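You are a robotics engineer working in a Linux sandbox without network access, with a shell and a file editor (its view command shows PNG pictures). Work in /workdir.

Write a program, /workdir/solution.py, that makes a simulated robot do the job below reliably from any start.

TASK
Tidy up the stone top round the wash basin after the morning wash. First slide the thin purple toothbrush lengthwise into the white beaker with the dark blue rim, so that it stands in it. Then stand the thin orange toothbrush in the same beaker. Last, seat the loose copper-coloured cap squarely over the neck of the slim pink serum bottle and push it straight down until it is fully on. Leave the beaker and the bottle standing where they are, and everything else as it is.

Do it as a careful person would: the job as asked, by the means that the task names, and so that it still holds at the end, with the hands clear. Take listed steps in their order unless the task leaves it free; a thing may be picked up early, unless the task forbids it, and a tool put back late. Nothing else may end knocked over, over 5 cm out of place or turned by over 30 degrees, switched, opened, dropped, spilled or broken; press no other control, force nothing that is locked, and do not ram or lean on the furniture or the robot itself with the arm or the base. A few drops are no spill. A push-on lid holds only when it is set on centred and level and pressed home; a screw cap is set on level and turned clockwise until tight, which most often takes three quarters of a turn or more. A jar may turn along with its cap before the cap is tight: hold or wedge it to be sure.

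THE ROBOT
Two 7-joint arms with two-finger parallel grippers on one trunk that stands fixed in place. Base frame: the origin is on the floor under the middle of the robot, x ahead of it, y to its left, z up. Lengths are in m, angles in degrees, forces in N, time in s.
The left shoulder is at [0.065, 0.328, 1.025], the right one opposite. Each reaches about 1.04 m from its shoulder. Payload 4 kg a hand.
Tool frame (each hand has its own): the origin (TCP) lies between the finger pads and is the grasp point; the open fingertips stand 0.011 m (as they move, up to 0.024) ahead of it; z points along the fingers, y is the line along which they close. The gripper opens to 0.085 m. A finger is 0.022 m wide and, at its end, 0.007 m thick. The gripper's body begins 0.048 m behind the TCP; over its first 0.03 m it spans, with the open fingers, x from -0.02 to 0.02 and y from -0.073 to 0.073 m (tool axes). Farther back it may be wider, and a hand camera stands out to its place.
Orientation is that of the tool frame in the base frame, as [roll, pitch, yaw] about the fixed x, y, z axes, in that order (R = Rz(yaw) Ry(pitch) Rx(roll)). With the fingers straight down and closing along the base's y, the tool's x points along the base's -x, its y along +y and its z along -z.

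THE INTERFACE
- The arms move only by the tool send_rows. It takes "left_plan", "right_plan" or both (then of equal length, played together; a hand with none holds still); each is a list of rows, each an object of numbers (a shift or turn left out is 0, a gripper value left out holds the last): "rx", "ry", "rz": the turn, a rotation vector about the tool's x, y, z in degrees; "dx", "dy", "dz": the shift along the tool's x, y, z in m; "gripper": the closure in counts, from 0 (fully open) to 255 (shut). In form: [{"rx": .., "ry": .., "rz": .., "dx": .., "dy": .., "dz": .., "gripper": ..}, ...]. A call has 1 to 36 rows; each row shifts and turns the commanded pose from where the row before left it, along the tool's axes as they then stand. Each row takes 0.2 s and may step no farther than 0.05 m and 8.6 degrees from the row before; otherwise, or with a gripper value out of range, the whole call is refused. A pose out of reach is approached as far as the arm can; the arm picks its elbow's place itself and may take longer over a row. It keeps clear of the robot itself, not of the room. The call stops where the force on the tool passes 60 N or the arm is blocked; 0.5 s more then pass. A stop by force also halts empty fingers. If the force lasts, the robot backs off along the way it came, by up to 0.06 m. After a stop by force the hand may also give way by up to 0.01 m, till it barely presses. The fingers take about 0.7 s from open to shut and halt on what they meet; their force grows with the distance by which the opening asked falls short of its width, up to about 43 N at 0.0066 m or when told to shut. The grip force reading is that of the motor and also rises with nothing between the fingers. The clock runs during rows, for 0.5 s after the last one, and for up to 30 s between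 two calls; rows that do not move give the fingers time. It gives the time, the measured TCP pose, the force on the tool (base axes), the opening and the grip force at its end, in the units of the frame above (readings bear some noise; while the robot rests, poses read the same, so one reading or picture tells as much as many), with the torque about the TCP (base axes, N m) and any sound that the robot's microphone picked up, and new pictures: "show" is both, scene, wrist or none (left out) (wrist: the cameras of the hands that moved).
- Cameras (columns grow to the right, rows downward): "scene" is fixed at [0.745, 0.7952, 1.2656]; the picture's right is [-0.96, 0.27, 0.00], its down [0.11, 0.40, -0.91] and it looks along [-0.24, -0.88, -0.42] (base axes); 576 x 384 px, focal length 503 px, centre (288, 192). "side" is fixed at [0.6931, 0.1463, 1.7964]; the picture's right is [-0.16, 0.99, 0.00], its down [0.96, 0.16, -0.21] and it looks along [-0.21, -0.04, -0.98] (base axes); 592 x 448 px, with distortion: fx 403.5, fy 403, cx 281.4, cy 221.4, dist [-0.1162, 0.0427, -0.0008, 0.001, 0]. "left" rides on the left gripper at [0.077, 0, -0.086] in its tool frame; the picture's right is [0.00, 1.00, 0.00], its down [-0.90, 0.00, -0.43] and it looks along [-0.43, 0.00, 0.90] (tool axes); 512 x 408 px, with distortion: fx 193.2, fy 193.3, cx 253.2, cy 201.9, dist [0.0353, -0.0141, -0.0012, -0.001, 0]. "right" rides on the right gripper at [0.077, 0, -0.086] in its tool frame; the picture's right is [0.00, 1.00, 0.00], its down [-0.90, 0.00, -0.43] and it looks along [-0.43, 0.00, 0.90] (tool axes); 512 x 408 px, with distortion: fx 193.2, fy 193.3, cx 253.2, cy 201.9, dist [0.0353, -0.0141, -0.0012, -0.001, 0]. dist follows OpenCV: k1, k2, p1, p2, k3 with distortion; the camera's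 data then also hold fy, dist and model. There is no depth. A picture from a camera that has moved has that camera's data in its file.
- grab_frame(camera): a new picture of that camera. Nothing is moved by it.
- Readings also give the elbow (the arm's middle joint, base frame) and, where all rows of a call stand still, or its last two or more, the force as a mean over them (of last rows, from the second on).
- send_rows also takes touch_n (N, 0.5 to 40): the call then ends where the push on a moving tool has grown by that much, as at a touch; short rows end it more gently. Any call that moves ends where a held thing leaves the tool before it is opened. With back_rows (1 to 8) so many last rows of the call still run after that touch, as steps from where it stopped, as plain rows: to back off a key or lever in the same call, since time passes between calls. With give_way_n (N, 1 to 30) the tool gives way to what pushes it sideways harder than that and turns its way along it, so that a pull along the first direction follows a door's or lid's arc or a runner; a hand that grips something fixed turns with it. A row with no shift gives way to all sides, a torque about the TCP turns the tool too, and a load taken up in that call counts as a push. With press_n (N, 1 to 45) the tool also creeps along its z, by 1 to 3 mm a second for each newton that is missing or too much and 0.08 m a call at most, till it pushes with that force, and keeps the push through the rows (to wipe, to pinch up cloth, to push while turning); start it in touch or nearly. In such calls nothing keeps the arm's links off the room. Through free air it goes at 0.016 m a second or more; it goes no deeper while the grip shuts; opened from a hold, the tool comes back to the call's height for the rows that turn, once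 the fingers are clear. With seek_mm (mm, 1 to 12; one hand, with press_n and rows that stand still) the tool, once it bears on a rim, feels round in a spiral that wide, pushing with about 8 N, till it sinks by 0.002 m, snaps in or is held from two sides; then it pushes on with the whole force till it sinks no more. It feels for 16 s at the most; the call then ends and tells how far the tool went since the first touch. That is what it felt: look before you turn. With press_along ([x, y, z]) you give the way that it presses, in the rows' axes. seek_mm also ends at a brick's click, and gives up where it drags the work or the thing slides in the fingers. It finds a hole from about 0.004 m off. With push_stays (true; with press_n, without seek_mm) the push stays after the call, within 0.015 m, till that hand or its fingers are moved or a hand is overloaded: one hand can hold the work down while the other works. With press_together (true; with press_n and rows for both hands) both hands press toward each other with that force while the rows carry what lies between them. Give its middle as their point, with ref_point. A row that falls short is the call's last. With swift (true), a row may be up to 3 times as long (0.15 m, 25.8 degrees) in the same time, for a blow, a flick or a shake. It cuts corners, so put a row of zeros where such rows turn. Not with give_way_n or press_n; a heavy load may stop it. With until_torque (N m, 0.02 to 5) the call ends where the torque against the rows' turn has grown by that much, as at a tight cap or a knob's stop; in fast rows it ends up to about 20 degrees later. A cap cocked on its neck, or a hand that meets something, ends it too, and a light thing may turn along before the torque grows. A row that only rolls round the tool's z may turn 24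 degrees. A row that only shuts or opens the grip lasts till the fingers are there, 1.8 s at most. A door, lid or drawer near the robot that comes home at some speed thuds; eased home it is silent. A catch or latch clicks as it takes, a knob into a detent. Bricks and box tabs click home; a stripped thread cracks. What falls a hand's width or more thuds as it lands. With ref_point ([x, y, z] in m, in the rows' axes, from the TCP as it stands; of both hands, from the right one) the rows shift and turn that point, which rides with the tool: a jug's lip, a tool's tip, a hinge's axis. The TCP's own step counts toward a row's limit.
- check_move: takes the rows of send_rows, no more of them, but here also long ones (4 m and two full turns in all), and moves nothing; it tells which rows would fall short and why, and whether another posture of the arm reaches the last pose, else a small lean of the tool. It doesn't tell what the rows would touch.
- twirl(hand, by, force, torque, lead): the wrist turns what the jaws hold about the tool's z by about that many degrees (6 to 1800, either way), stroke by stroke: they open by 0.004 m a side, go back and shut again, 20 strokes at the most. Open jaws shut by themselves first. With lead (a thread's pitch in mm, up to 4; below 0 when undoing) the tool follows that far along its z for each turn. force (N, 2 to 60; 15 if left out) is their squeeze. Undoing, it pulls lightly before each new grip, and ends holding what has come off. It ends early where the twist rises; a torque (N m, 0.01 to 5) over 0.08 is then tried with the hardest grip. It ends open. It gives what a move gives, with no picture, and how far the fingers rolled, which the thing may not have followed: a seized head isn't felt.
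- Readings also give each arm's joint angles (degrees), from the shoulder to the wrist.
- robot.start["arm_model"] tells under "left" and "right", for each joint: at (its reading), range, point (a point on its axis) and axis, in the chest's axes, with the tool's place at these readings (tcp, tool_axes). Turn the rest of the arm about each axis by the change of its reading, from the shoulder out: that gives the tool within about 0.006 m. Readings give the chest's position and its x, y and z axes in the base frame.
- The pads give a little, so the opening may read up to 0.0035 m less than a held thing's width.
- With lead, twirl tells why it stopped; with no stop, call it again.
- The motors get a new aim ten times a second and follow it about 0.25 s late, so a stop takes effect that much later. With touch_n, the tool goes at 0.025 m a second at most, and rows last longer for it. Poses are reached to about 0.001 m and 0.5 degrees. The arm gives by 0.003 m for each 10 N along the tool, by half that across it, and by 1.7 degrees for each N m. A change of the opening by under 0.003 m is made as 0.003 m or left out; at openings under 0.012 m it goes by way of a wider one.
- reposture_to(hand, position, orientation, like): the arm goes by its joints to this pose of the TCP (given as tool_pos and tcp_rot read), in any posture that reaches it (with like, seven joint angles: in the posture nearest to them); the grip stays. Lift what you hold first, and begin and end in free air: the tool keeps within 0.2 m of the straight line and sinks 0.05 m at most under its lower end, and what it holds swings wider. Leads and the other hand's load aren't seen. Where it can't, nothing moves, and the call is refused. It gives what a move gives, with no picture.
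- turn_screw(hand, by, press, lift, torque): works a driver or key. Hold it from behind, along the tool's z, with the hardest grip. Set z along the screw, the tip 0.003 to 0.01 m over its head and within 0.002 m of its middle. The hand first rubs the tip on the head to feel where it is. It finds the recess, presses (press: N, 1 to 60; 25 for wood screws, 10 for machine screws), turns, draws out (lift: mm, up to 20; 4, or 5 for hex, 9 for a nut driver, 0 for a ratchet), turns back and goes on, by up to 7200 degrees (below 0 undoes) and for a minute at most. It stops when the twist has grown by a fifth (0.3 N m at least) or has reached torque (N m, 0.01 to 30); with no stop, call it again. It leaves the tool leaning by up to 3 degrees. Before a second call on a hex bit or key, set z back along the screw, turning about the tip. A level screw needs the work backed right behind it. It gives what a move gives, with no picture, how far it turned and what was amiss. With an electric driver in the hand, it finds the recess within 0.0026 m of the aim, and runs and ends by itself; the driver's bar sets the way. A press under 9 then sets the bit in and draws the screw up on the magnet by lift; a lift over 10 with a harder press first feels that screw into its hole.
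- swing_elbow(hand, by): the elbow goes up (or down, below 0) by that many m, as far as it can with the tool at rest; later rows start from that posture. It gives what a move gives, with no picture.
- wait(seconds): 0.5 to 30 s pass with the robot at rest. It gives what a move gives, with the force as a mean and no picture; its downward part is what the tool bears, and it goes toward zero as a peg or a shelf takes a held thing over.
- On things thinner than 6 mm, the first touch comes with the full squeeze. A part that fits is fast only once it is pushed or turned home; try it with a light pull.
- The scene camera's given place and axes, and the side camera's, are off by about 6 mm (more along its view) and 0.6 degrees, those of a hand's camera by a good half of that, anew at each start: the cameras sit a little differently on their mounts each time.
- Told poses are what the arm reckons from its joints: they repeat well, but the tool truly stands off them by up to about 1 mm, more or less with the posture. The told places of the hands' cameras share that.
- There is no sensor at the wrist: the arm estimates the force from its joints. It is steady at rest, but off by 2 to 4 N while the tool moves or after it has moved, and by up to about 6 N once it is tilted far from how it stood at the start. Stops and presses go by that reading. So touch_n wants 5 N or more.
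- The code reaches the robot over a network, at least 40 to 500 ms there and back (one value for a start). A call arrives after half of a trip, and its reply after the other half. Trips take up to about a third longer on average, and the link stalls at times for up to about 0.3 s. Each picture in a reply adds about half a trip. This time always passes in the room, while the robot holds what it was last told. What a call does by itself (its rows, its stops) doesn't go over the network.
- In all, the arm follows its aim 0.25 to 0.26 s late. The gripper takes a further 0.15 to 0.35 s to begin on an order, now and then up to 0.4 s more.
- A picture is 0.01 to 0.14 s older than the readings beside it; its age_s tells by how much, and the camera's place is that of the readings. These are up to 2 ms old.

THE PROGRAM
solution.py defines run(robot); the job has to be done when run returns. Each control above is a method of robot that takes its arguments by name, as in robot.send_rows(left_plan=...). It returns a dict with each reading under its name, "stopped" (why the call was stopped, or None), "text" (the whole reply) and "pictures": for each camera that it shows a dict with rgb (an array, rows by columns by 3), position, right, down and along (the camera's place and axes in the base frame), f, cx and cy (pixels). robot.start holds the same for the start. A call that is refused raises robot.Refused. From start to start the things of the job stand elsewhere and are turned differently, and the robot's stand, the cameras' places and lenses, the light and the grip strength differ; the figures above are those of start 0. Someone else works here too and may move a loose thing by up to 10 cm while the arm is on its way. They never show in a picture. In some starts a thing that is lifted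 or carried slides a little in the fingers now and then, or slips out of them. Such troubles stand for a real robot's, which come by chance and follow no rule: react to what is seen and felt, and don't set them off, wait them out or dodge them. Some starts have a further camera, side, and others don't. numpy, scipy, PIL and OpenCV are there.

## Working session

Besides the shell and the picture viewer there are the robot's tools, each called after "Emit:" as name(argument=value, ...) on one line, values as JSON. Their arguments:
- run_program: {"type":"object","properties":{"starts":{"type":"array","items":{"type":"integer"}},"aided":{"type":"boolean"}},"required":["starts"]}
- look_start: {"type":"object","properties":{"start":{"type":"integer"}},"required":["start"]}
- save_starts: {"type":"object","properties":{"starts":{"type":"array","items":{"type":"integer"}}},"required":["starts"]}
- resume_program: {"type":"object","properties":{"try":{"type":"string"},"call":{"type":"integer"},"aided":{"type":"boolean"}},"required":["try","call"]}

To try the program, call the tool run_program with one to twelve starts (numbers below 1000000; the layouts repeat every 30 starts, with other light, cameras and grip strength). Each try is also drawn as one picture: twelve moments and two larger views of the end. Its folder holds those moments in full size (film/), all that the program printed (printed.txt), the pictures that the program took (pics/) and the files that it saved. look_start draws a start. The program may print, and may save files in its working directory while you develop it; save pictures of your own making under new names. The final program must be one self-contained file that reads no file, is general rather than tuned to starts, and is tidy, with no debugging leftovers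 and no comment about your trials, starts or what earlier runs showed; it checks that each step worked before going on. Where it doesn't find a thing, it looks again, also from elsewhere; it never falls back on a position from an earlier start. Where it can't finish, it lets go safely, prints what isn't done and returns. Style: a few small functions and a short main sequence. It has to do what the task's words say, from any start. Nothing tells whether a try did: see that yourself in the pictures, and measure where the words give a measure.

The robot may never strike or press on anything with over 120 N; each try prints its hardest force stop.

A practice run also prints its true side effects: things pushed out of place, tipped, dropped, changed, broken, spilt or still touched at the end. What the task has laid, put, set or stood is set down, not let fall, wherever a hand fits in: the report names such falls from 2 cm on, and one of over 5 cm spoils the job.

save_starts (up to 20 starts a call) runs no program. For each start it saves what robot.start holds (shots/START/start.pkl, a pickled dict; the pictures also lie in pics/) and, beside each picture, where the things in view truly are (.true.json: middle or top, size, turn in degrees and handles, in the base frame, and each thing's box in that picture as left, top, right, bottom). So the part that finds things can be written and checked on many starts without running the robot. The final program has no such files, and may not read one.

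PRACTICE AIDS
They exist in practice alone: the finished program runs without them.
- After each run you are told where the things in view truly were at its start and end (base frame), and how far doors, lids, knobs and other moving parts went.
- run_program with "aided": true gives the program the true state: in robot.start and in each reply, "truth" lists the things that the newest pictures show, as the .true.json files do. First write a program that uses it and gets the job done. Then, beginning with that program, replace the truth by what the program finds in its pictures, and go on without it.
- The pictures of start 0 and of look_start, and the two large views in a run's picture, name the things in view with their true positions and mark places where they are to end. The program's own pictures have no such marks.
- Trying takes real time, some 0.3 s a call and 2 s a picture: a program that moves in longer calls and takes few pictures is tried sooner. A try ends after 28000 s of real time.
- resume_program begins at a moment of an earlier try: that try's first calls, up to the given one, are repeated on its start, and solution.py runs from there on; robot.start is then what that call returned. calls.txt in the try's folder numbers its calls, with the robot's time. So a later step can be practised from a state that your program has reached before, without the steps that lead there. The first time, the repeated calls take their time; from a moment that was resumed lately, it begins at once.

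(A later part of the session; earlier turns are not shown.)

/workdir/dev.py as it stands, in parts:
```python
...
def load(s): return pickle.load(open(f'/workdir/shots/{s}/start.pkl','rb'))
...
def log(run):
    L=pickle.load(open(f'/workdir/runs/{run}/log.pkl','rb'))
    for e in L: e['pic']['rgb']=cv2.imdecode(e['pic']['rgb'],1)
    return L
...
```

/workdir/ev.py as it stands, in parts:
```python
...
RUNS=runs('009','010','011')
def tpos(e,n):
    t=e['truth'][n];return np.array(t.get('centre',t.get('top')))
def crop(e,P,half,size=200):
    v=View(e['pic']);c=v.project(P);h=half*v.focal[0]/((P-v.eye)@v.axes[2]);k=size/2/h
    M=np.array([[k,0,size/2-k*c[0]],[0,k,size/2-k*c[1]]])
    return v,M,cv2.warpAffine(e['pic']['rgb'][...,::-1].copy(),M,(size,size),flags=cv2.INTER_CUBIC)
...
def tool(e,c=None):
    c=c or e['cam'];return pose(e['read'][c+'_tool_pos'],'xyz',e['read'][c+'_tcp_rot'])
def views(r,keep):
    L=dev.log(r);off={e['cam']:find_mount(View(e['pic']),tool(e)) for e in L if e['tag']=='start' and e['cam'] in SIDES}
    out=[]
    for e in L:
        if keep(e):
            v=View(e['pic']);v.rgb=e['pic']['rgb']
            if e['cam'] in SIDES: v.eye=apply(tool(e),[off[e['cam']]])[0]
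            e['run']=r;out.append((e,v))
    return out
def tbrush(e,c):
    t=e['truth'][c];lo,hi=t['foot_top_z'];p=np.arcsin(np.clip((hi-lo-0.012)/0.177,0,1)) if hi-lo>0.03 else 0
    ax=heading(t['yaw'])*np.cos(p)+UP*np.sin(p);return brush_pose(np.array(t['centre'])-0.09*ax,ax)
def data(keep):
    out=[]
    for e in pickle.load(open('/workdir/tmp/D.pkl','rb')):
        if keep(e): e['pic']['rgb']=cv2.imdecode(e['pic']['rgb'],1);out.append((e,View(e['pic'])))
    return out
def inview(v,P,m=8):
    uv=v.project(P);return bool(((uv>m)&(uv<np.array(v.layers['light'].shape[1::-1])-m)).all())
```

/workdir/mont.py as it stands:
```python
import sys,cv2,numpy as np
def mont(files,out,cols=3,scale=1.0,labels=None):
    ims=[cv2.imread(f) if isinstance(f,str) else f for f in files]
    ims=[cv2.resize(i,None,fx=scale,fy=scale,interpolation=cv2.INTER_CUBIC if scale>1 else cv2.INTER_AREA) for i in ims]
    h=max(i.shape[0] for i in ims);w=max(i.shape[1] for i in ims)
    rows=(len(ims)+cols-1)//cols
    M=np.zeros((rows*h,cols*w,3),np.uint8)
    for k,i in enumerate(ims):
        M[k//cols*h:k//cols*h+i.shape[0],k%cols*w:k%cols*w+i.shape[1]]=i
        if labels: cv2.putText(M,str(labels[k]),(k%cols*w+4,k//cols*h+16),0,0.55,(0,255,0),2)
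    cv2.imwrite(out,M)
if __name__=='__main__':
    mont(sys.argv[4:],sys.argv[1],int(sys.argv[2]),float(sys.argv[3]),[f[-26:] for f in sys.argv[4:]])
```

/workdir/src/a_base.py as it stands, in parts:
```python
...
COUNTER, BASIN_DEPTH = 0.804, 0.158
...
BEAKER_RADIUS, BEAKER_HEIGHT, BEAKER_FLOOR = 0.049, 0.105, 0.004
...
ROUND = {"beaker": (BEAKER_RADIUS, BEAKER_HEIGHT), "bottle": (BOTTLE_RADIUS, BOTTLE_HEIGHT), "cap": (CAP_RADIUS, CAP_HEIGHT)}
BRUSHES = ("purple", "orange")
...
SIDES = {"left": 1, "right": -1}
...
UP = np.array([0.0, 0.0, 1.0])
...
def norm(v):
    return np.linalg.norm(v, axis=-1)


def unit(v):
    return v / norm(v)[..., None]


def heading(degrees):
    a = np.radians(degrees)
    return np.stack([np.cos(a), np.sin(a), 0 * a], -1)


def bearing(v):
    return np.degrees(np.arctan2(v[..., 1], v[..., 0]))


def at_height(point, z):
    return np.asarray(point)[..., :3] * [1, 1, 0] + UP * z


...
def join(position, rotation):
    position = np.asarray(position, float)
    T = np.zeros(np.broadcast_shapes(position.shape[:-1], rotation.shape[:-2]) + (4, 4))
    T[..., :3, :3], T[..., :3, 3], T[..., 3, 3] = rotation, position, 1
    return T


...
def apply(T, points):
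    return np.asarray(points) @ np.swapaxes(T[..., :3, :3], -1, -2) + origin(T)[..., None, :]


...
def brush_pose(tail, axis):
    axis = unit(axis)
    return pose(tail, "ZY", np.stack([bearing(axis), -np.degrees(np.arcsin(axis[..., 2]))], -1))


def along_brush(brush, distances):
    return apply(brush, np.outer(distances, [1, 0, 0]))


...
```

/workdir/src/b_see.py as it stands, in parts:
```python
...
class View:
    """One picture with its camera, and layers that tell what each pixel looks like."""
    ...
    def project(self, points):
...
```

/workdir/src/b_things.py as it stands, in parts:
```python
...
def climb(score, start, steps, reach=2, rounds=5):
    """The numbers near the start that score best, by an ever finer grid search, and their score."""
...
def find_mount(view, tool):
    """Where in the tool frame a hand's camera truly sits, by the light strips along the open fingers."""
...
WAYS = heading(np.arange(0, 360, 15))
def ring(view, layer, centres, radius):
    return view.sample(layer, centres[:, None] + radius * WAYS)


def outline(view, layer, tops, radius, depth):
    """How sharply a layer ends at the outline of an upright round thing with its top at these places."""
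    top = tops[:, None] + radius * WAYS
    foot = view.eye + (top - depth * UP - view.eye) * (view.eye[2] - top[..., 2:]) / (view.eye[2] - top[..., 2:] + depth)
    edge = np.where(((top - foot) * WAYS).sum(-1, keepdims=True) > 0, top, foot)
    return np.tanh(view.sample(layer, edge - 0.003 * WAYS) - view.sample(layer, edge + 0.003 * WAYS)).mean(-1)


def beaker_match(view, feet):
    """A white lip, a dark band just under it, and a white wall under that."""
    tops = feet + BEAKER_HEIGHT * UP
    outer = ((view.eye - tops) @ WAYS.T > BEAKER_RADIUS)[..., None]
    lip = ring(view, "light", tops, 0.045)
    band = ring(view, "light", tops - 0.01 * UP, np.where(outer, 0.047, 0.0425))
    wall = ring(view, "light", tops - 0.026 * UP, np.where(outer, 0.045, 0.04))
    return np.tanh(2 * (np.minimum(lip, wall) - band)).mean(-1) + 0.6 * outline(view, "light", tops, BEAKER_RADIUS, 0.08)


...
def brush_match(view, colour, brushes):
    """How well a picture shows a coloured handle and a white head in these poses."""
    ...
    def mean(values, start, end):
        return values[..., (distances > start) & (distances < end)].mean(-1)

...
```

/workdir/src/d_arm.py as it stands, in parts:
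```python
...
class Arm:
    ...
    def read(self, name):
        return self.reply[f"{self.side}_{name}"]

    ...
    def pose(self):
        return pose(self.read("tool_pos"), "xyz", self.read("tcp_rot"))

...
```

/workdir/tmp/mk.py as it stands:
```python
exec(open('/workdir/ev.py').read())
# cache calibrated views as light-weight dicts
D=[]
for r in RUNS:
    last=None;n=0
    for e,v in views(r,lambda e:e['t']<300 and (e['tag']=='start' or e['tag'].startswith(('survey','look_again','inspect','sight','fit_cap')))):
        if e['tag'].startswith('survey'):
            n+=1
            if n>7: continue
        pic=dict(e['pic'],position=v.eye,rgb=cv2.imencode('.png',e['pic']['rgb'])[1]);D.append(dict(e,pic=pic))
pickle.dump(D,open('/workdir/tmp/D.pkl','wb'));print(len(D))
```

View /workdir/tmp/a.png

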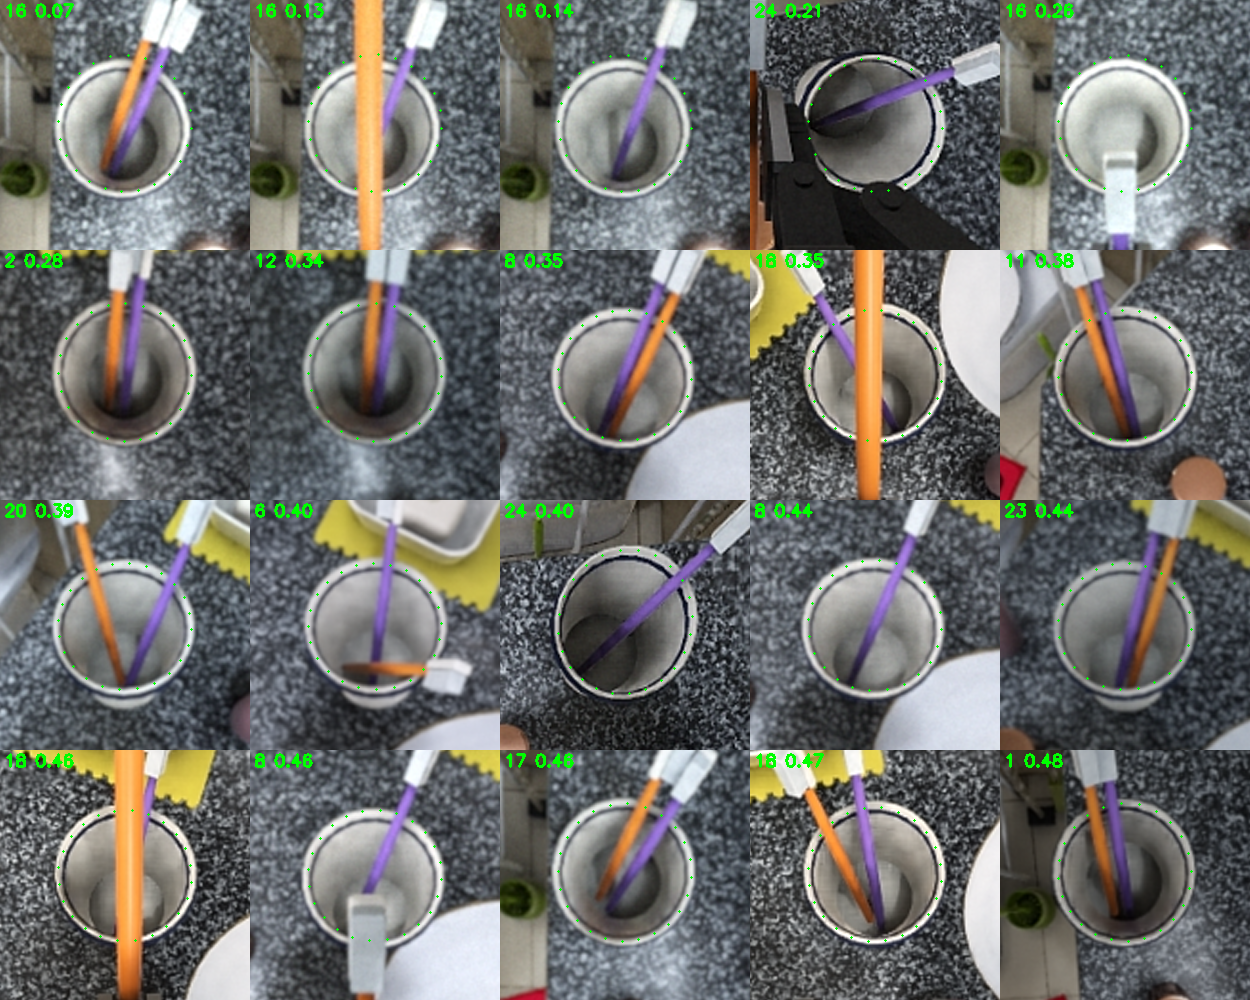

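```bash
cd /workdir; python3 - <<'E'
import json,glob
for s in range(40):
    d={}
    for f in glob.glob(f'shots/{s}/pics/*.true.json'):
        for t in json.load(open(f))['things']:
            d[t['name']]=(t.get('size'),t.get('top',t.get('centre'))[2])
    print(s,d)
E
```

```text
0 {'toothbrush': ([0.18, 0.011, 0.016], 0.812), 'white beaker': ([0.055, 0.055], 0.808), 'serum bottle': ([0.044, 0.044, 0.135], 0.871), 'serum cap': ([0.044, 0.044, 0.055], 0.831)}
1 {'toothbrush': ([0.18, 0.011, 0.016], 0.812), 'white beaker': ([0.055, 0.055], 0.808), 'serum bottle': ([0.044, 0.044, 0.135], 0.871), 'serum cap': ([0.044, 0.044, 0.055], 0.831)}
2 {'toothbrush': ([0.18, 0.011, 0.016], 0.812), 'white beaker': ([0.055, 0.055], 0.808), 'serum bottle': ([0.044, 0.044, 0.135], 0.871), 'serum cap': ([0.044, 0.044, 0.055], 0.831), 'toothbrush beaker': ([0.096, 0.091, 0.105], 0.857)}
3 {'toothbrush': ([0.18, 0.011, 0.016], 0.812), 'white beaker': ([0.055, 0.055], 0.808), 'serum bottle': ([0.044, 0.044, 0.135], 0.871), 'toothbrush beaker': ([0.096, 0.091, 0.105], 0.857), 'serum cap': ([0.044, 0.044, 0.055], 0.831)}
4 {'toothbrush': ([0.18, 0.011, 0.016], 0.812), 'white beaker': ([0.055, 0.055], 0.808), 'serum bottle': ([0.044, 0.044, 0.135], 0.871), 'serum cap': ([0.044, 0.044, 0.055], 0.831), 'toothbrush beaker': ([0.096, 0.091, 0.105], 0.857)}
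5 {'toothbrush': ([0.18, 0.011, 0.016], 0.812), 'white beaker': ([0.055, 0.055], 0.808), 'serum bottle': ([0.044, 0.044, 0.135], 0.871), 'serum cap': ([0.044, 0.044, 0.055], 0.831), 'toothbrush beaker': ([0.096, 0.091, 0.105], 0.857)}
6 {'toothbrush': ([0.18, 0.011, 0.016], 0.812), 'white beaker': ([0.055, 0.055], 0.808), 'serum bottle': ([0.044, 0.044, 0.135], 0.871), 'serum cap': ([0.044, 0.044, 0.055], 0.831)}
7 {'toothbrush': ([0.18, 0.011, 0.016], 0.812), 'white beaker': ([0.055, 0.055], 0.808), 'serum bottle': ([0.044, 0.044, 0.135], 0.871), 'serum cap': ([0.044, 0.044, 0.055], 0.831)}
8 {'toothbrush': ([0.18, 0.011, 0.016], 0.812), 'white beaker': ([0.055, 0.055], 0.808), 'serum bottle': ([0.044, 0.044, 0.135], 0.871), 'serum cap': ([0.044, 0.044, 0.055], 0.831)}
9 {'toothbrush': ([0.18, 0.011, 0.016], 0.812), 'white beaker': ([0.055, 0.055], 0.808), 'serum bottle': ([0.044, 0.044, 0.135], 0.871), 'toothbrush beaker': ([0.096, 0.091, 0.105], 0.857), 'serum cap': ([0.044, 0.044, 0.055], 0.831), 'soap bar': ([0.078, 0.05, 0.024], 0.824), 'soap dish': ([0.135, 0.095, 0.034], 0.825)}
10 {'toothbrush': ([0.18, 0.011, 0.016], 0.812), 'white beaker': ([0.055, 0.055], 0.808), 'serum bottle': ([0.044, 0.044, 0.135], 0.871), 'serum cap': ([0.044, 0.044, 0.055], 0.831)}
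11 {'toothbrush': ([0.18, 0.011, 0.016], 0.812), 'white beaker': ([0.055, 0.055], 0.808), 'serum bottle': ([0.044, 0.044, 0.135], 0.871), 'serum cap': ([0.044, 0.044, 0.055], 0.831), 'toothbrush beaker': ([0.096, 0.091, 0.105], 0.857)}
12 {'toothbrush': ([0.18, 0.011, 0.016], 0.812), 'white beaker': ([0.055, 0.055], 0.808), 'serum bottle': ([0.044, 0.044, 0.135], 0.871), 'serum cap': ([0.044, 0.044, 0.055], 0.831), 'toothbrush beaker': ([0.096, 0.091, 0.105], 0.857), 'basin tap lever': (None, 0.9), 'soap bar': ([0.078, 0.05, 0.024], 0.824), 'soap dish': ([0.135, 0.095, 0.034], 0.825)}
13 {'toothbrush': ([0.18, 0.011, 0.016], 0.812), 'white beaker': ([0.055, 0.055], 0.808), 'serum bottle': ([0.044, 0.044, 0.135], 0.871)}
14 {'toothbrush': ([0.18, 0.011, 0.016], 0.812), 'white beaker': ([0.055, 0.055], 0.808), 'serum bottle': ([0.044, 0.044, 0.135], 0.871), 'serum cap': ([0.044, 0.044, 0.055], 0.831), 'toothbrush beaker': ([0.096, 0.091, 0.105], 0.857)}
15 {'toothbrush': ([0.18, 0.011, 0.016], 0.812), 'white beaker': ([0.055, 0.055], 0.808), 'serum bottle': ([0.044, 0.044, 0.135], 0.871), 'serum cap': ([0.044, 0.044, 0.055], 0.831)}
16 {'toothbrush': ([0.18, 0.011, 0.016], 0.812), 'white beaker': ([0.055, 0.055], 0.808), 'serum bottle': ([0.044, 0.044, 0.135], 0.871)}
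17 {'toothbrush': ([0.18, 0.011, 0.016], 0.812), 'white beaker': ([0.055, 0.055], 0.808), 'serum bottle': ([0.044, 0.044, 0.135], 0.871), 'serum cap': ([0.044, 0.044, 0.055], 0.831)}
18 {'toothbrush': ([0.18, 0.011, 0.016], 0.812), 'white beaker': ([0.055, 0.055], 0.808), 'serum bottle': ([0.044, 0.044, 0.135], 0.871), 'serum cap': ([0.044, 0.044, 0.055], 0.831)}
19 {'toothbrush': ([0.18, 0.011, 0.016], 0.812), 'white beaker': ([0.055, 0.055], 0.808), 'serum bottle': ([0.044, 0.044, 0.135], 0.871), 'serum cap': ([0.044, 0.044, 0.055], 0.831)}
20 {'toothbrush': ([0.18, 0.011, 0.016], 0.812), 'white beaker': ([0.055, 0.055], 0.808), 'serum bottle': ([0.044, 0.044, 0.135], 0.871), 'serum cap': ([0.044, 0.044, 0.055], 0.831)}
21 {'toothbrush': ([0.18, 0.011, 0.016], 0.812), 'white beaker': ([0.055, 0.055], 0.808), 'serum bottle': ([0.044, 0.044, 0.135], 0.871), 'serum cap': ([0.044, 0.044, 0.055], 0.831), 'toothbrush beaker': ([0.096, 0.091, 0.105], 0.857)}
22 {'toothbrush': ([0.18, 0.011, 0.016], 0.812), 'white beaker': ([0.055, 0.055], 0.808), 'serum bottle': ([0.044, 0.044, 0.135], 0.871)}
23 {'toothbrush': ([0.18, 0.011, 0.016], 0.812), 'white beaker': ([0.055, 0.055], 0.808), 'serum bottle': ([0.044, 0.044, 0.135], 0.871), 'serum cap': ([0.044, 0.044, 0.055], 0.831), 'toothbrush beaker': ([0.096, 0.091, 0.105], 0.857)}
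24 {'toothbrush': ([0.18, 0.011, 0.016], 0.812), 'white beaker': ([0.055, 0.055], 0.808), 'serum bottle': ([0.044, 0.044, 0.135], 0.871), 'serum cap': ([0.044, 0.044, 0.055], 0.831), 'basin tap lever': (None, 0.9), 'toothbrush beaker': ([0.096, 0.091, 0.105], 0.857)}
25 {'toothbrush': ([0.18, 0.011, 0.016], 0.812), 'white beaker': ([0.055, 0.055], 0.808), 'serum bottle': ([0.044, 0.044, 0.135], 0.871), 'serum cap': ([0.044, 0.044, 0.055], 0.831)}
26 {'toothbrush': ([0.18, 0.011, 0.016], 0.812), 'white beaker': ([0.055, 0.055], 0.808), 'serum bottle': ([0.044, 0.044, 0.135], 0.871)}
27 {'toothbrush': ([0.18, 0.011, 0.016], 0.812), 'white beaker': ([0.055, 0.055], 0.808), 'serum bottle': ([0.044, 0.044, 0.135], 0.871), 'serum cap': ([0.044, 0.044, 0.055], 0.831)}
28 {'toothbrush': ([0.18, 0.011, 0.016], 0.812), 'white beaker': ([0.055, 0.055], 0.808), 'serum bottle': ([0.044, 0.044, 0.135], 0.871), 'serum cap': ([0.044, 0.044, 0.055], 0.831), 'toothbrush beaker': ([0.096, 0.091, 0.105], 0.857)}
29 {'toothbrush': ([0.18, 0.011, 0.016], 0.812), 'white beaker': ([0.055, 0.055], 0.808), 'serum bottle': ([0.044, 0.044, 0.135], 0.871), 'serum cap': ([0.044, 0.044, 0.055], 0.831)}
30 {'toothbrush': ([0.18, 0.011, 0.016], 0.812), 'white beaker': ([0.055, 0.055], 0.808), 'serum bottle': ([0.044, 0.044, 0.135], 0.871), 'serum cap': ([0.044, 0.044, 0.055], 0.831)}
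31 {'toothbrush': ([0.18, 0.011, 0.016], 0.812), 'white beaker': ([0.055, 0.055], 0.808), 'serum bottle': ([0.044, 0.044, 0.135], 0.871), 'serum cap': ([0.044, 0.044, 0.055], 0.831)}
32 {'toothbrush': ([0.18, 0.011, 0.016], 0.812), 'white beaker': ([0.055, 0.055], 0.808), 'serum bottle': ([0.044, 0.044, 0.135], 0.871), 'serum cap': ([0.044, 0.044, 0.055], 0.831)}
33 {'toothbrush': ([0.18, 0.011, 0.016], 0.812), 'white beaker': ([0.055, 0.055], 0.808), 'serum bottle': ([0.044, 0.044, 0.135], 0.871), 'toothbrush beaker': ([0.096, 0.091, 0.105], 0.857), 'serum cap': ([0.044, 0.044, 0.055], 0.831)}
34 {'toothbrush': ([0.18, 0.011, 0.016], 0.812), 'white beaker': ([0.055, 0.055], 0.808), 'serum bottle': ([0.044, 0.044, 0.135], 0.871), 'serum cap': ([0.044, 0.044, 0.055], 0.831)}
35 {'toothbrush': ([0.18, 0.011, 0.016], 0.812), 'serum bottle': ([0.044, 0.044, 0.135], 0.871), 'serum cap': ([0.044, 0.044, 0.055], 0.831), 'toothbrush beaker': ([0.096, 0.091, 0.105], 0.857)}
36 {'toothbrush': ([0.18, 0.011, 0.016], 0.812), 'white beaker': ([0.055, 0.055], 0.808), 'serum bottle': ([0.044, 0.044, 0.135], 0.871), 'serum cap': ([0.044, 0.044, 0.055], 0.831)}
37 {'toothbrush': ([0.18, 0.011, 0.016], 0.812), 'white beaker': ([0.055, 0.055], 0.808), 'serum bottle': ([0.044, 0.044, 0.135], 0.871)}
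38 {'toothbrush': ([0.18, 0.011, 0.016], 0.812), 'white beaker': ([0.055, 0.055], 0.808), 'serum bottle': ([0.044, 0.044, 0.135], 0.871)}
39 {'toothbrush': ([0.18, 0.011, 0.016], 0.812), 'white beaker': ([0.055, 0.055], 0.808), 'serum bottle': ([0.044, 0.044, 0.135], 0.871), 'serum cap': ([0.044, 0.044, 0.055], 0.831), 'toothbrush beaker': ([0.096, 0.091, 0.105], 0.857)}
```

```bash
cd /workdir; cat > tmp/e14.py <<'E'
exec(open('/workdir/ev.py').read())
D=data(lambda e:'beaker' in e['truth'] and e['tag'].startswith(('inspect','survey','start')) and e['cam'] in SIDES)
R={}
for e,v in D:
    f=at_height(tpos(e,'beaker'),COUNTER)
    if e['tag']=='start':
        continue
    if not inview(v,f+BEAKER_HEIGHT*UP+BEAKER_RADIUS*WAYS): continue
    ray=unit(f+BEAKER_HEIGHT*UP-v.eye);a=unit(np.cross(ray,[0,1,0]));B=np.array([a,np.cross(ray,a),ray])
    p,q=climb(lambda x:beaker_match(v,f+x@B),[0,0,0],[0.002,0.002,0.005],reach=6)
    R.setdefault((e['run'][4:],e['cam'][0]),[]).append(f"{e['tag'][:1]} d{norm(f+BEAKER_HEIGHT*UP-v.eye)*100:.0f} {p[2]*1000:+.0f} q{q:.2f}")
for k,x in R.items():
    L=[e for e in pickle.load(open(f'/workdir/runs/'+[r for r in RUNS if r[4:]==k[0]][0]+'/log.pkl','rb'))[:4] if e['cam'][0]==k[1]][0]
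    L['pic']['rgb']=cv2.imdecode(L['pic']['rgb'],1);v=View(L['pic']);T=tool(L)
    print(k,(find_mount(v,T)-apply(np.linalg.inv(T),[v.eye])[0])*1000,round(L['pic']['f'],1),' | '.join(x[:7]))
E
python3 tmp/e14.py
```

```text
('start0', 'r') [ 2.1 -4.1 -2.3] 193.2 s d46 -3 q0.70
('start0', 'l') [-1.  -1.2  4.6] 193.2 i d25 -2 q0.96 | i d25 -1 q0.87 | i d25 -2 q0.91 | i d25 -2 q0.73
('start1', 'r') [-1.5  7.9 -0.2] 193.2 s d48 -9 q0.89
('start1', 'l') [ 3.   0.1 -3.1] 193.2 i d26 -5 q0.84 | i d26 -3 q0.73 | i d26 -4 q0.72 | i d26 -4 q0.55
('start10', 'r') [-4.9 -0.5  3.3] 193.2 s d63 +1 q0.85 | s d49 -3 q0.91 | s d64 -2 q0.85 | s d49 -4 q0.92 | s d50 -7 q0.89 | s d55 -5 q0.94 | i d25 -3 q0.74
('start10', 'l') [0.5 1.2 2. ] 193.2 i d30 -6 q0.70 | i d25 -5 q0.74
('start11', 'r') [0.5 0.1 3.8] 193.2 s d42 -9 q0.63 | i d25 -6 q0.71 | i d25 -6 q0.66 | i d25 -6 q0.68 | i d25 -5 q0.53
('start12', 'l') [-0.3  1.2 -1.1] 193.2 s d51 -4 q0.71 | i d26 -1 q0.73 | i d26 -2 q0.53 | i d26 -2 q0.58 | i d26 -1 q0.34
('start13', 'r') [ 0.5 -0.8 -4.5] 193.2 s d58 -3 q0.96 | s d45 -1 q0.86 | i d26 -5 q0.72 | i d26 -6 q0.62
('start13', 'l') [ 1.7 -0.4 -0.6] 193.2 i d26 -5 q0.71 | i d26 -5 q0.68
('start14', 'r') [ 1.  -0.8 -3.4] 193.2 s d45 -8 q0.86 | i d26 -6 q0.75 | i d26 -6 q0.82
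('start14', 'l') [-0.9  1.5  3.9] 193.2 i d25 -5 q1.05 | i d25 -5 q0.99
('start2', 'l') [ 0.8 -0.2 -0.8] 193.2 s d51 -8 q0.76 | s d50 -8 q0.77 | s d51 -8 q0.74 | s d58 -1 q0.81 | i d26 -3 q0.68 | i d26 -2 q0.60 | i d26 -2 q0.59
('start4', 'r') [ 4.2 -0.2 -9.6] 193.2 s d49 -2 q0.72 | i d26 -7 q0.62 | i d26 -6 q0.60
('start4', 'l') [-3.7  0.  -0.8] 193.2 i d26 -5 q0.82 | i d25 -7 q0.79
('start5', 'l') [ 0.9 -1.4 -3.4] 193.2 s d49 -13 q0.89 | i d26 -5 q0.88 | i d26 -4 q0.85 | i d26 -4 q0.87 | i d26 -5 q0.64
('start6', 'r') [ 1.9 -1.3  1.9] 193.2 s d60 -2 q0.75 | s d48 -6 q0.69 | i d25 -7 q0.58 | i d25 -7 q0.54
('start6', 'l') [-1.   0.2 -2.3] 193.2 i d26 -4 q0.86 | i d26 -4 q0.75
('start7', 'r') [0.6 1.5 7.9] 193.2 s d47 -9 q0.80 | s d48 -14 q0.79 | s d49 -14 q0.77 | s d56 -5 q0.88
('start7', 'l') [-1.1  0.4  2.6] 193.2 i d25 -3 q0.87 | i d25 -6 q0.78
('start8', 'r') [-2.3 -1.8  7.8] 193.2 s d57 -5 q0.93 | s d42 -7 q0.69 | i d25 -4 q0.66 | i d25 -4 q0.51 | i d25 -5 q0.55 | i d25 +17 q0.39
('start9', 'l') [-0.8 -0.9 -4.1] 193.2 s d58 -4 q0.91 | s d44 -5 q0.77 | i d26 -3 q0.83 | i d26 -4 q0.79 | i d26 -3 q0.75 | i d26 -2 q0.65
('start15', 'r') [-0.6 -2.9  0.3] 193.2 s d65 +7 q0.95 | s d51 -11 q0.89 | i d25 -3 q0.88 | i d25 -5 q0.80
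('start15', 'l') [ 1.9 -1.   1.3] 193.2 i d25 -5 q0.87 | i d25 -6 q0.70
('start16', 'r') [-3.  -1.7  0.9] 193.2 s d50 -8 q0.83
('start16', 'l') [  7.1  -0.1 -12.2] 193.2 i d25 +11 q0.68 | i d25 +12 q0.61 | i d25 +12 q0.54 | i d25 +12 q0.49
('start17', 'l') [1.6 0.2 1.9] 193.2 s d47 -7 q0.73 | i d25 -4 q0.69 | i d25 -2 q0.65 | i d25 -4 q0.64 | s d47 -8 q0.73 | s d48 -8 q0.74 | s d56 -10 q0.88
('start18', 'r') [ 2.4 -1.8 -2.4] 193.2 s d63 -3 q0.80 | s d48 -3 q0.62
('start18', 'l') [ 0.   1.3 -5.6] 193.2 i d26 -4 q0.79 | i d26 -5 q0.79 | i d26 -4 q0.65 | i d26 -5 q0.58 | i d26 -5 q0.47 | i d26 -6 q0.65
('start19', 'r') [ 0.8  2.1 -3.8] 193.2 s d49 -2 q0.89 | i d26 -5 q0.78 | i d26 -7 q0.87
('start19', 'l') [ 4.2 -2.8 -5.5] 193.2 i d26 +0 q0.61 | i d26 +1 q0.51
('start20', 'r') [-2.8  2.8  5.1] 193.2 s d45 -8 q0.75 | s d45 -8 q0.74 | s d46 -5 q0.70 | s d53 -8 q0.79 | i d25 -4 q0.56 | i d25 -7 q0.47
('start20', 'l') [-2.1 -2.4  4.9] 193.2 i d25 -4 q0.94 | i d25 -3 q0.82
('start21', 'r') [-0.2  0.9  0.1] 193.2 s d52 -8 q0.81
('start21', 'l') [-0.6  1.8  4.2] 193.2 i d25 -3 q0.80 | i d25 -6 q0.70 | i d25 -6 q0.75 | i d25 -6 q0.64
('start22', 'r') [ 1.5  0.1 11.4] 193.2 s d49 -5 q0.97 | s d49 -6 q0.98 | s d50 -7 q0.95 | s d56 -14 q0.94
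('start23', 'r') [ 0.5  4.8 -3.9] 193.2 s d47 -6 q0.74 | i d26 -5 q0.53 | i d26 -5 q0.60 | i d26 -1 q0.57 | i d26 -6 q0.46
('start24', 'r') [ 2.6 -0.4  3.1] 193.2 s d57 +3 q1.04 | s d44 -7 q0.93 | s d45 -8 q0.92 | s d49 -8 q0.98 | i d25 -5 q0.95 | i d25 -6 q0.84 | i d27 -7 q0.76
('start25', 'r') [0.4 2.4 2.2] 193.2 s d44 -4 q0.71 | s d44 -7 q0.65 | s d45 -9 q0.64 | s d53 -3 q0.77
('start25', 'l') [-0.9  0.2  1.2] 193.2 i d25 -3 q0.82 | i d25 -3 q0.67 | i d25 -3 q0.70 | i d25 -2 q0.53
('start26', 'r') [5.8 2.7 0.9] 193.2 s d47 -5 q0.79
('start26', 'l') [-0.3 -0.1  3.9] 193.2 i d25 -4 q1.07 | i d25 -3 q1.01 | i d25 -4 q0.96 | i d25 -3 q0.81
```

```bash
cd /workdir; cat > tmp/e15.py <<'E'
exec(open('/workdir/ev.py').read())
ims=[]
for r,cam in (('011_start16','left'),('011_start26','left')):
    D=data(lambda e:e['run']==r and e['cam']==cam and e['tag'].startswith(('start','inspect','sight')))
    for e,v in [D[0],D[2]]:
        im=cv2.resize(e['pic']['rgb'][...,::-1],None,fx=1.5,fy=1.5,interpolation=cv2.INTER_CUBIC)
        def dot(P,c=(0,255,0)):
            for p in v.project(np.atleast_2d(P)): cv2.circle(im,tuple(np.int32(p*1.5+0.25+0.5)),1,c,-1)
        edges = [(0.0468 + s * 0.0027, z) for s in (-1, 1) for z in (-0.026,-0.019, -0.012, -0.005)]
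        if e['tag']=='start': dot(apply(tool(e),[(0.011,k*y,z) for y,z in edges for k in(-1,1)]))
        for n in ROUND:
            if n in e['truth']: dot(at_height(tpos(e,n),COUNTER+ROUND[n][1])+{'beaker':0.046,'cap':0.022,'bottle':0.011}[n]*WAYS)
        for n in BRUSHES: dot(along_brush(tbrush(e,n),np.linspace(0,0.18,7)))
        ims.append(im)
mont(ims,'/workdir/tmp/a.png',2,1)
E
python3 tmp/e15.py
```

```text
(no output)
```

View /workdir/tmp/a.png

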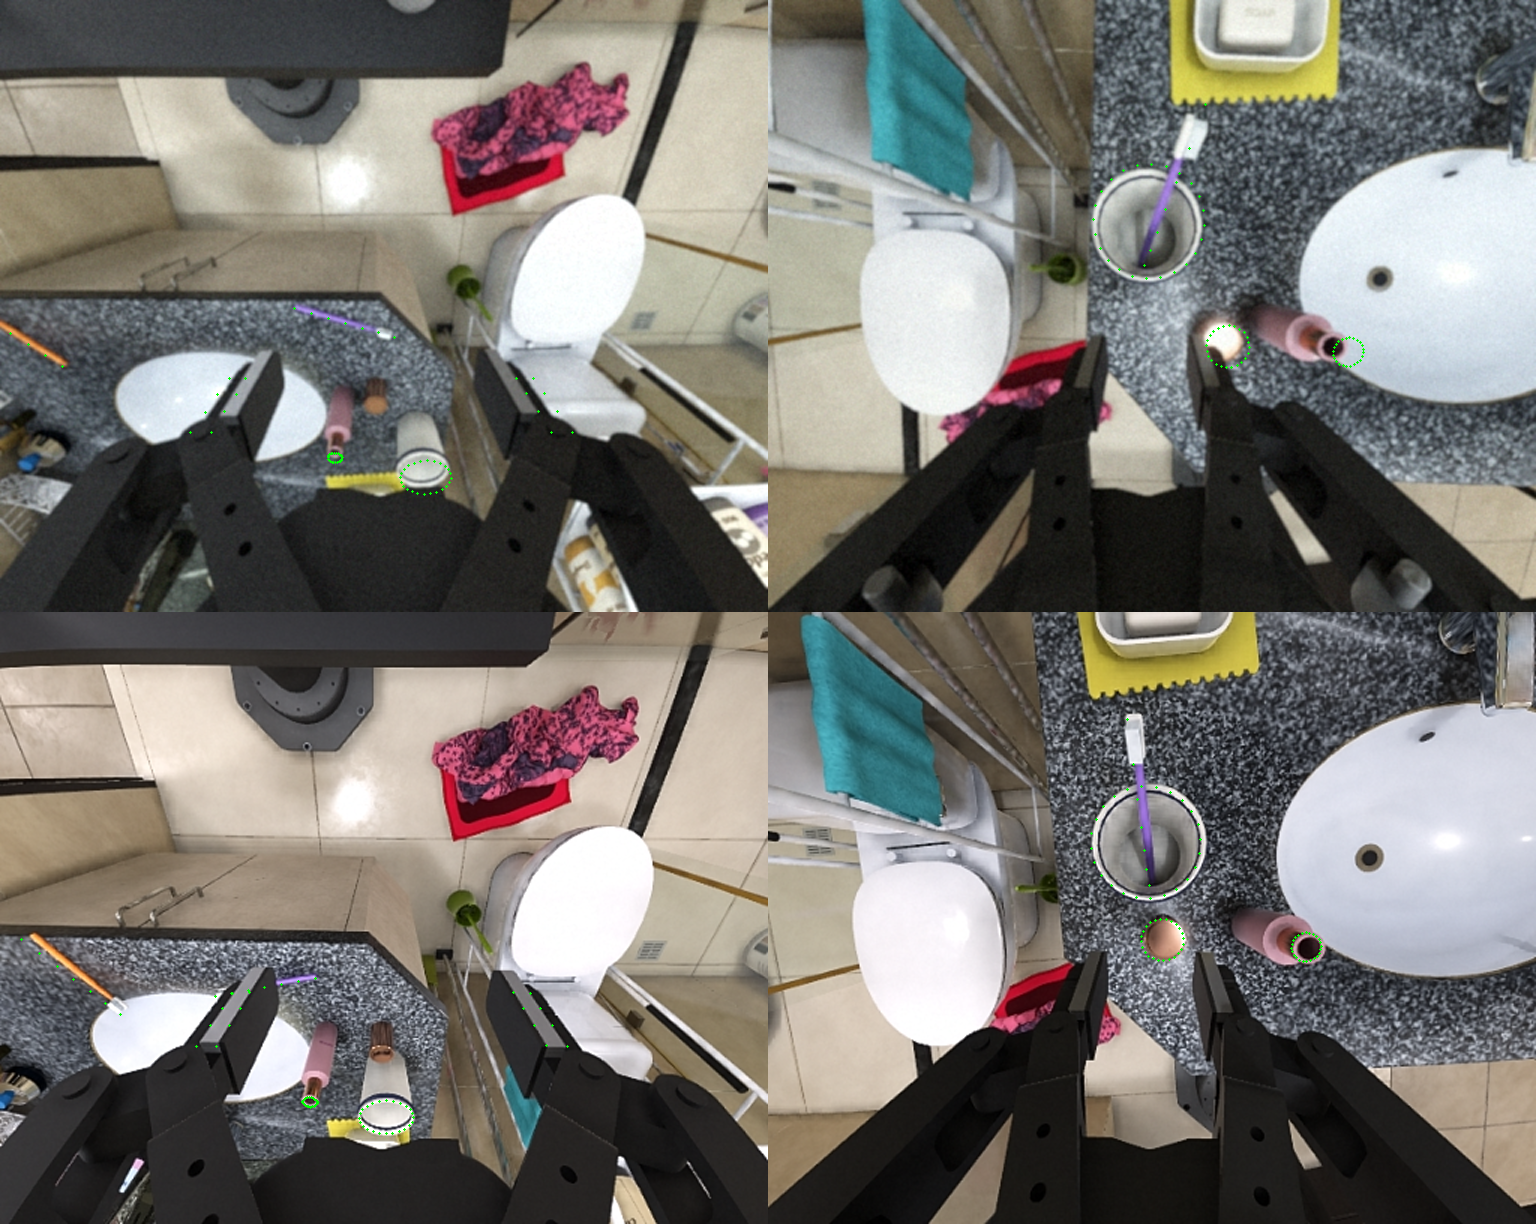

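```bash
cd /workdir; ls -la tmp/D.pkl src/b_things.py; time python3 tmp/mk.py; python3 tmp/e14.py | grep -E "start(16|19|4|22)'"
```

```text
-rw-r--r-- 1 agent agent      8389 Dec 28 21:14 src/b_things.py
-rw-r--r-- 1 agent agent 207647529 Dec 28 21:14 tmp/D.pkl
543
('start4', 'r') [ 4.2 -0.2 -9.6] 193.2 s d49 -2 q0.72 | i d26 -7 q0.62 | i d26 -6 q0.60
('start4', 'l') [-3.7  0.  -0.8] 193.2 i d26 -5 q0.82 | i d25 -7 q0.79
('start16', 'r') [-3.  -1.7  0.9] 193.2 s d50 -8 q0.83
('start16', 'l') [  7.1  -0.1 -12.2] 193.2 i d25 +11 q0.68 | i d25 +12 q0.61 | i d25 +12 q0.54 | i d25 +12 q0.49
('start19', 'r') [ 0.8  2.1 -3.8] 193.2 s d49 -2 q0.89 | i d26 -5 q0.78 | i d26 -7 q0.87
('start19', 'l') [ 4.2 -2.8 -5.5] 193.2 i d26 +0 q0.61 | i d26 +1 q0.51
('start22', 'r') [ 1.5  0.1 11.4] 193.2 s d49 -5 q0.97 | s d49 -6 q0.98 | s d50 -7 q0.95 | s d56 -14 q0.94
real	0m53.864s
user	0m53.501s
sys	0m0.684s
```

```bash
cd /workdir; sed -i "s/for e in L if e\['tag'\]=='start' and e\['cam'\] in SIDES}/for e in L[:4] if e['t']==0 and e['cam'] in SIDES}/" ev.py; python3 tmp/mk.py; python3 tmp/e14.py | grep -E "start(16|19)'"; python3 - <<'E'
exec(open('/workdir/ev.py').read())
import inspect
for s in (19,):
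    st=dev.load(s)
    for c in SIDES:
        v=View(st['pictures'][c]);T=pose(st[c+'_tool_pos'],'xyz',st[c+'_tcp_rot']);print(c,(find_mount(v,T)-apply(np.linalg.inv(T),[v.eye])[0])*1000)
E
```

```text
543
('start16', 'r') [-3.  -1.7  0.9] 193.2 s d50 -8 q0.83
('start16', 'l') [  7.1  -0.1 -12.2] 193.2 i d26 -3 q0.68 | i d26 -1 q0.61 | i d26 -2 q0.55 | i d26 -2 q0.49
('start19', 'r') [ 0.8  2.1 -3.8] 193.2 s d49 -2 q0.89 | i d26 -5 q0.78 | i d26 -7 q0.87
('start19', 'l') [ 4.2 -2.8 -5.5] 193.2 i d26 +0 q0.61 | i d26 +1 q0.51
left [ 4.2 -2.8 -5.5]
right [ 0.8  2.1 -3.8]
```

```bash
cd /workdir; cat > tmp/e16.py <<'E'
exec(open('/workdir/ev.py').read())
D=data(lambda e:'beaker' in e['truth'] and e['tag'].startswith(('inspect','survey')) and e['cam'] in SIDES)
S=[]
for e,v in D:
    f=at_height(tpos(e,'beaker'),COUNTER)
    if not inview(v,f+BEAKER_HEIGHT*UP+BEAKER_RADIUS*WAYS) or (e['run']=='011_start24' and e['t']>100): continue
    v.layers={'light':v.layers['light']}
    S.append((e['tag'][0],v,climb(lambda x:beaker_match(v,x),f,[0.002,0.002,0],reach=3)[0]))
del D
def match(view,feet,p):
    tops = feet + BEAKER_HEIGHT * UP
    outer = ((view.eye - tops) @ WAYS.T > BEAKER_RADIUS)[..., None]
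    lip = ring(view, "light", tops, p[0])
    band = ring(view, "light", tops - p[1] * UP, np.where(outer, p[2], p[3]))
    wall = ring(view, "light", tops - p[4] * UP, np.where(outer, p[5], p[6]))
    return np.tanh(2 * (np.minimum(lip, wall) - band)).mean(-1) + 0.6 * outline(view, "light", tops, p[7], 0.08)
G=np.array(list(product((-1,0,1),(-1,0,1),[0])))*0.0006
def ev(p):
    q=np.array([match(v,f+G,p).max() for k,v,f in S]);k=np.array([s[0] for s in S])
    return np.sort(q[k=='i'])[:25].mean()+0.7*np.sort(q[k=='s'])[:15].mean(),q,k
p=np.array([0.045,0.01,0.047,0.0425,0.026,0.045,0.04,0.049]);b=ev(p)[0];print(b)
for it in range(3):
    for i in range(8):
        for d in (0.001,-0.001,0.0005,-0.0005):
            while 1:
                t=p.copy();t[i]+=d*(2 if i in(1,4) else 1);s=ev(t)[0]
                if s>b+0.002: p,b=t,s
                else: break
    _,q,k=ev(p);print(p*1000,round(b,3),[np.percentile(q[k==c],[0,10,50]).round(2).tolist() for c in 'is'],flush=True)
E
python3 tmp/e16.py; cat tmp/e3.py
```

```text
0.9134253
[45.   8.  50.5 42.5 22.  45.  41.5 49. ] 1.196 [[0.4, 0.62, 0.84], [0.74, 0.83, 0.94]]
[44.5  7.  50.5 42.5 22.  45.  41.5 49. ] 1.216 [[0.4, 0.62, 0.84], [0.78, 0.86, 0.97]]
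[44.5  7.  50.5 42.5 22.  45.  41.5 49. ] 1.216 [[0.4, 0.62, 0.84], [0.78, 0.86, 0.97]]
exec(open('ev.py').read())
for r in RUNS:
    L=dev.log(r);room=Room(L[0]['pic']['position']);out=f'{r[9:]:3}'
    G=None
    for e in L:
        c,_,w=e['tag'].partition('_')
        if c not in BRUSHES: continue
        t=e['truth'][c]
        if w=='shut':
            side=e['cam'];tool=pose(e['read'][side+'_tool_pos'],'xyz',e['read'][side+'_tcp_rot']);u=heading(t['yaw'])
            G=np.linalg.inv(brush_pose(at_height(np.array(t['centre'])-0.09*u,COUNTER+HANDLE_RADIUS),u))@tool
        if w=='over' and e['cam'] in('scene','side'):
            tool=pose(e['read'][side+'_tool_pos'],'xyz',e['read'][side+'_tcp_rot'])
            v=View(e['pic'])
            def score(numbers):
                return brush_match(v,c,tool @ pose(numbers * [1, 0, 0] + numbers[:, [1]] * UP) @ np.linalg.inv(turned_grip(G, numbers[:, 2])))
            n,q=climb(score, np.zeros(3), np.array([0.004, 0.004, 4]), reach=7)
            a=np.arange(-20,20,0.2);tr=a[norm(along_brush(tool@np.linalg.inv(turned_grip(G,a)),[0.09])[:,0]-t['centre']).argmin()]
            out+=f' {c[0]}{e["cam"][:2]} {n[2]:.1f}/{tr:.1f} q{q:.2f}|'
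        if w in('check','view') and e['cam'] in SIDES:
            v=View(e['pic']);room.things['beaker']=pose(at_height(tpos(e,'beaker'),COUNTER));locate('beaker',[v],room,room.around('beaker',0.03))
            for cc in BRUSHES:
                B=find_standing(cc,v,room);tt=e['truth'][cc];ins=tt['foot_top_z'][0]<0.81 and tt['foot_top_z'][1]>0.9
                if B is not None or ins: out+=f' [{c[0]}{w} {cc[0]} {ins} '+('None]' if B is None else f'{brush_match(v,cc,B):.2f} {norm(along_brush(B,[.09])[0]-tt["centre"])*1000:.0f}mm {bearing(B[:3,0])-tt["yaw"]:.0f}]')
    print(out)
```

```bash
cd /workdir; python3 - <<'E'
s=open('src/b_things.py').read()
s=s.replace('tops - 0.01 * UP, np.where(outer, 0.047, 0.0425))','tops - 0.007 * UP, np.where(outer, 0.0505, 0.0425))').replace('tops - 0.026 * UP, np.where(outer, 0.045, 0.04))','tops - 0.022 * UP, np.where(outer, 0.045, 0.0415))')
open('src/b_things.py','w').write(s)
E
cat > tmp/e17.py <<'E'
exec(open('/workdir/ev.py').read())
D=data(lambda e:'beaker' in e['truth'] and e['tag'].startswith('inspect') and e['cam'] in SIDES)
class R:
    def place(s,n): return s.p
def fs(colour, view, room):
    def poses(angles):
        tail = 0.033 * heading(angles[..., 0] + angles[..., 1]) + 0.009 * UP
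        return brush_pose(room.place("beaker") + tail, 0.035 * heading(angles[..., 0]) + BEAKER_HEIGHT * UP - tail)
    angles, quality = climb(lambda angles: brush_match(view, colour, poses(angles)), [0, 180], [4, 2.5], reach=45, rounds=3)
    return poses(angles),quality,angles
out={0:[],1:[]};ims=[];lab=[];t0=time.time()
for e,v in D:
    f=at_height(tpos(e,'beaker'),COUNTER)
    if not inview(v,f+BEAKER_HEIGHT*UP+BEAKER_RADIUS*WAYS): continue
    room=R();room.p=climb(lambda x:beaker_match(v,x),f,[0.002,0.002,0],reach=3)[0]
    for c in BRUSHES:
        t=e['truth'][c];ins=t['foot_top_z'][0]<0.815 and t['foot_top_z'][1]>0.9 and norm((tpos(e,c)-f)[:2])<0.04
        B,q,a=fs(c,v,room);d=norm(along_brush(B,[.09])[0]-t['centre'])*1000;da=(bearing(B[:3,0])-t['yaw']+180)%360-180
        out[int(ins)].append((q,d,da))
        if (ins and (q<0.75 or d>9)) or (not ins and q>0.5):
            _,M,im=crop(e,f+BEAKER_HEIGHT*UP,0.11,250)
            for P in v.project(along_brush(B,np.linspace(0,.18,10))): cv2.circle(im,tuple(np.int32(M@[*P,1])),2,(0,255,0),-1)
            ims.append(im);lab.append(f"{e['run'][9:]} {c[0]} {int(ins)} {q:.2f} {d:.0f}")
for k,x in out.items(): x=np.array(x);print(k,len(x),np.percentile(x[:,0],[0,5,25,50,95,100]).round(2).tolist(),np.percentile(np.abs(x[:,1:]),[50,90,100],axis=0).T)
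print(time.time()-t0,len(ims));mont(ims[:25],'/workdir/tmp/a.png',5,1,lab[:25])
E
(python3 tmp/e10.py beaker > tmp/beaker.txt 2>&1 &); python3 tmp/e17.py; sleep 30; cat tmp/beaker.txt
```

```text
0 104 [0.0, 0.0, 0.0, 0.0, 0.51, 0.61] [[196.7 711.2 798.7]
 [104.4 164.4 177.6]]
1 100 [0.31, 0.82, 1.06, 1.16, 1.33, 1.38] [[ 2.7  4.9 17.4]
 [ 0.6  2.1 49.3]]
64.48921036720276 12
010_start10 surv 18.7 [-0.7 -9.9] 0.93 0.93 0.28
010_start10 surv 22.5 [-5.5 -7.1] 1.0 1.0 0.21
scene 27 wrong 6 true [0.17, 0.53, 0.88] false [0.25, 0.32, 0.98] err [-1.5 -1.4] [10.4  9.2]
side 27 wrong 0 true [0.3, 0.43, 0.57] false [0.28, 0.32, 0.33] err [ 0.5 -1.9] [4.7 7.2]
surv 36 wrong 0 true [0.78, 0.86, 1.0] false [0.2, 0.27, 0.28] err [ 0.7 -0.1] [2.2 2.6]
insp 102 wrong 0 true [0.4, 0.63, 0.87] false [0.22, 0.28, 0.37] err [1.1 0.6] [1.  1.2]
```

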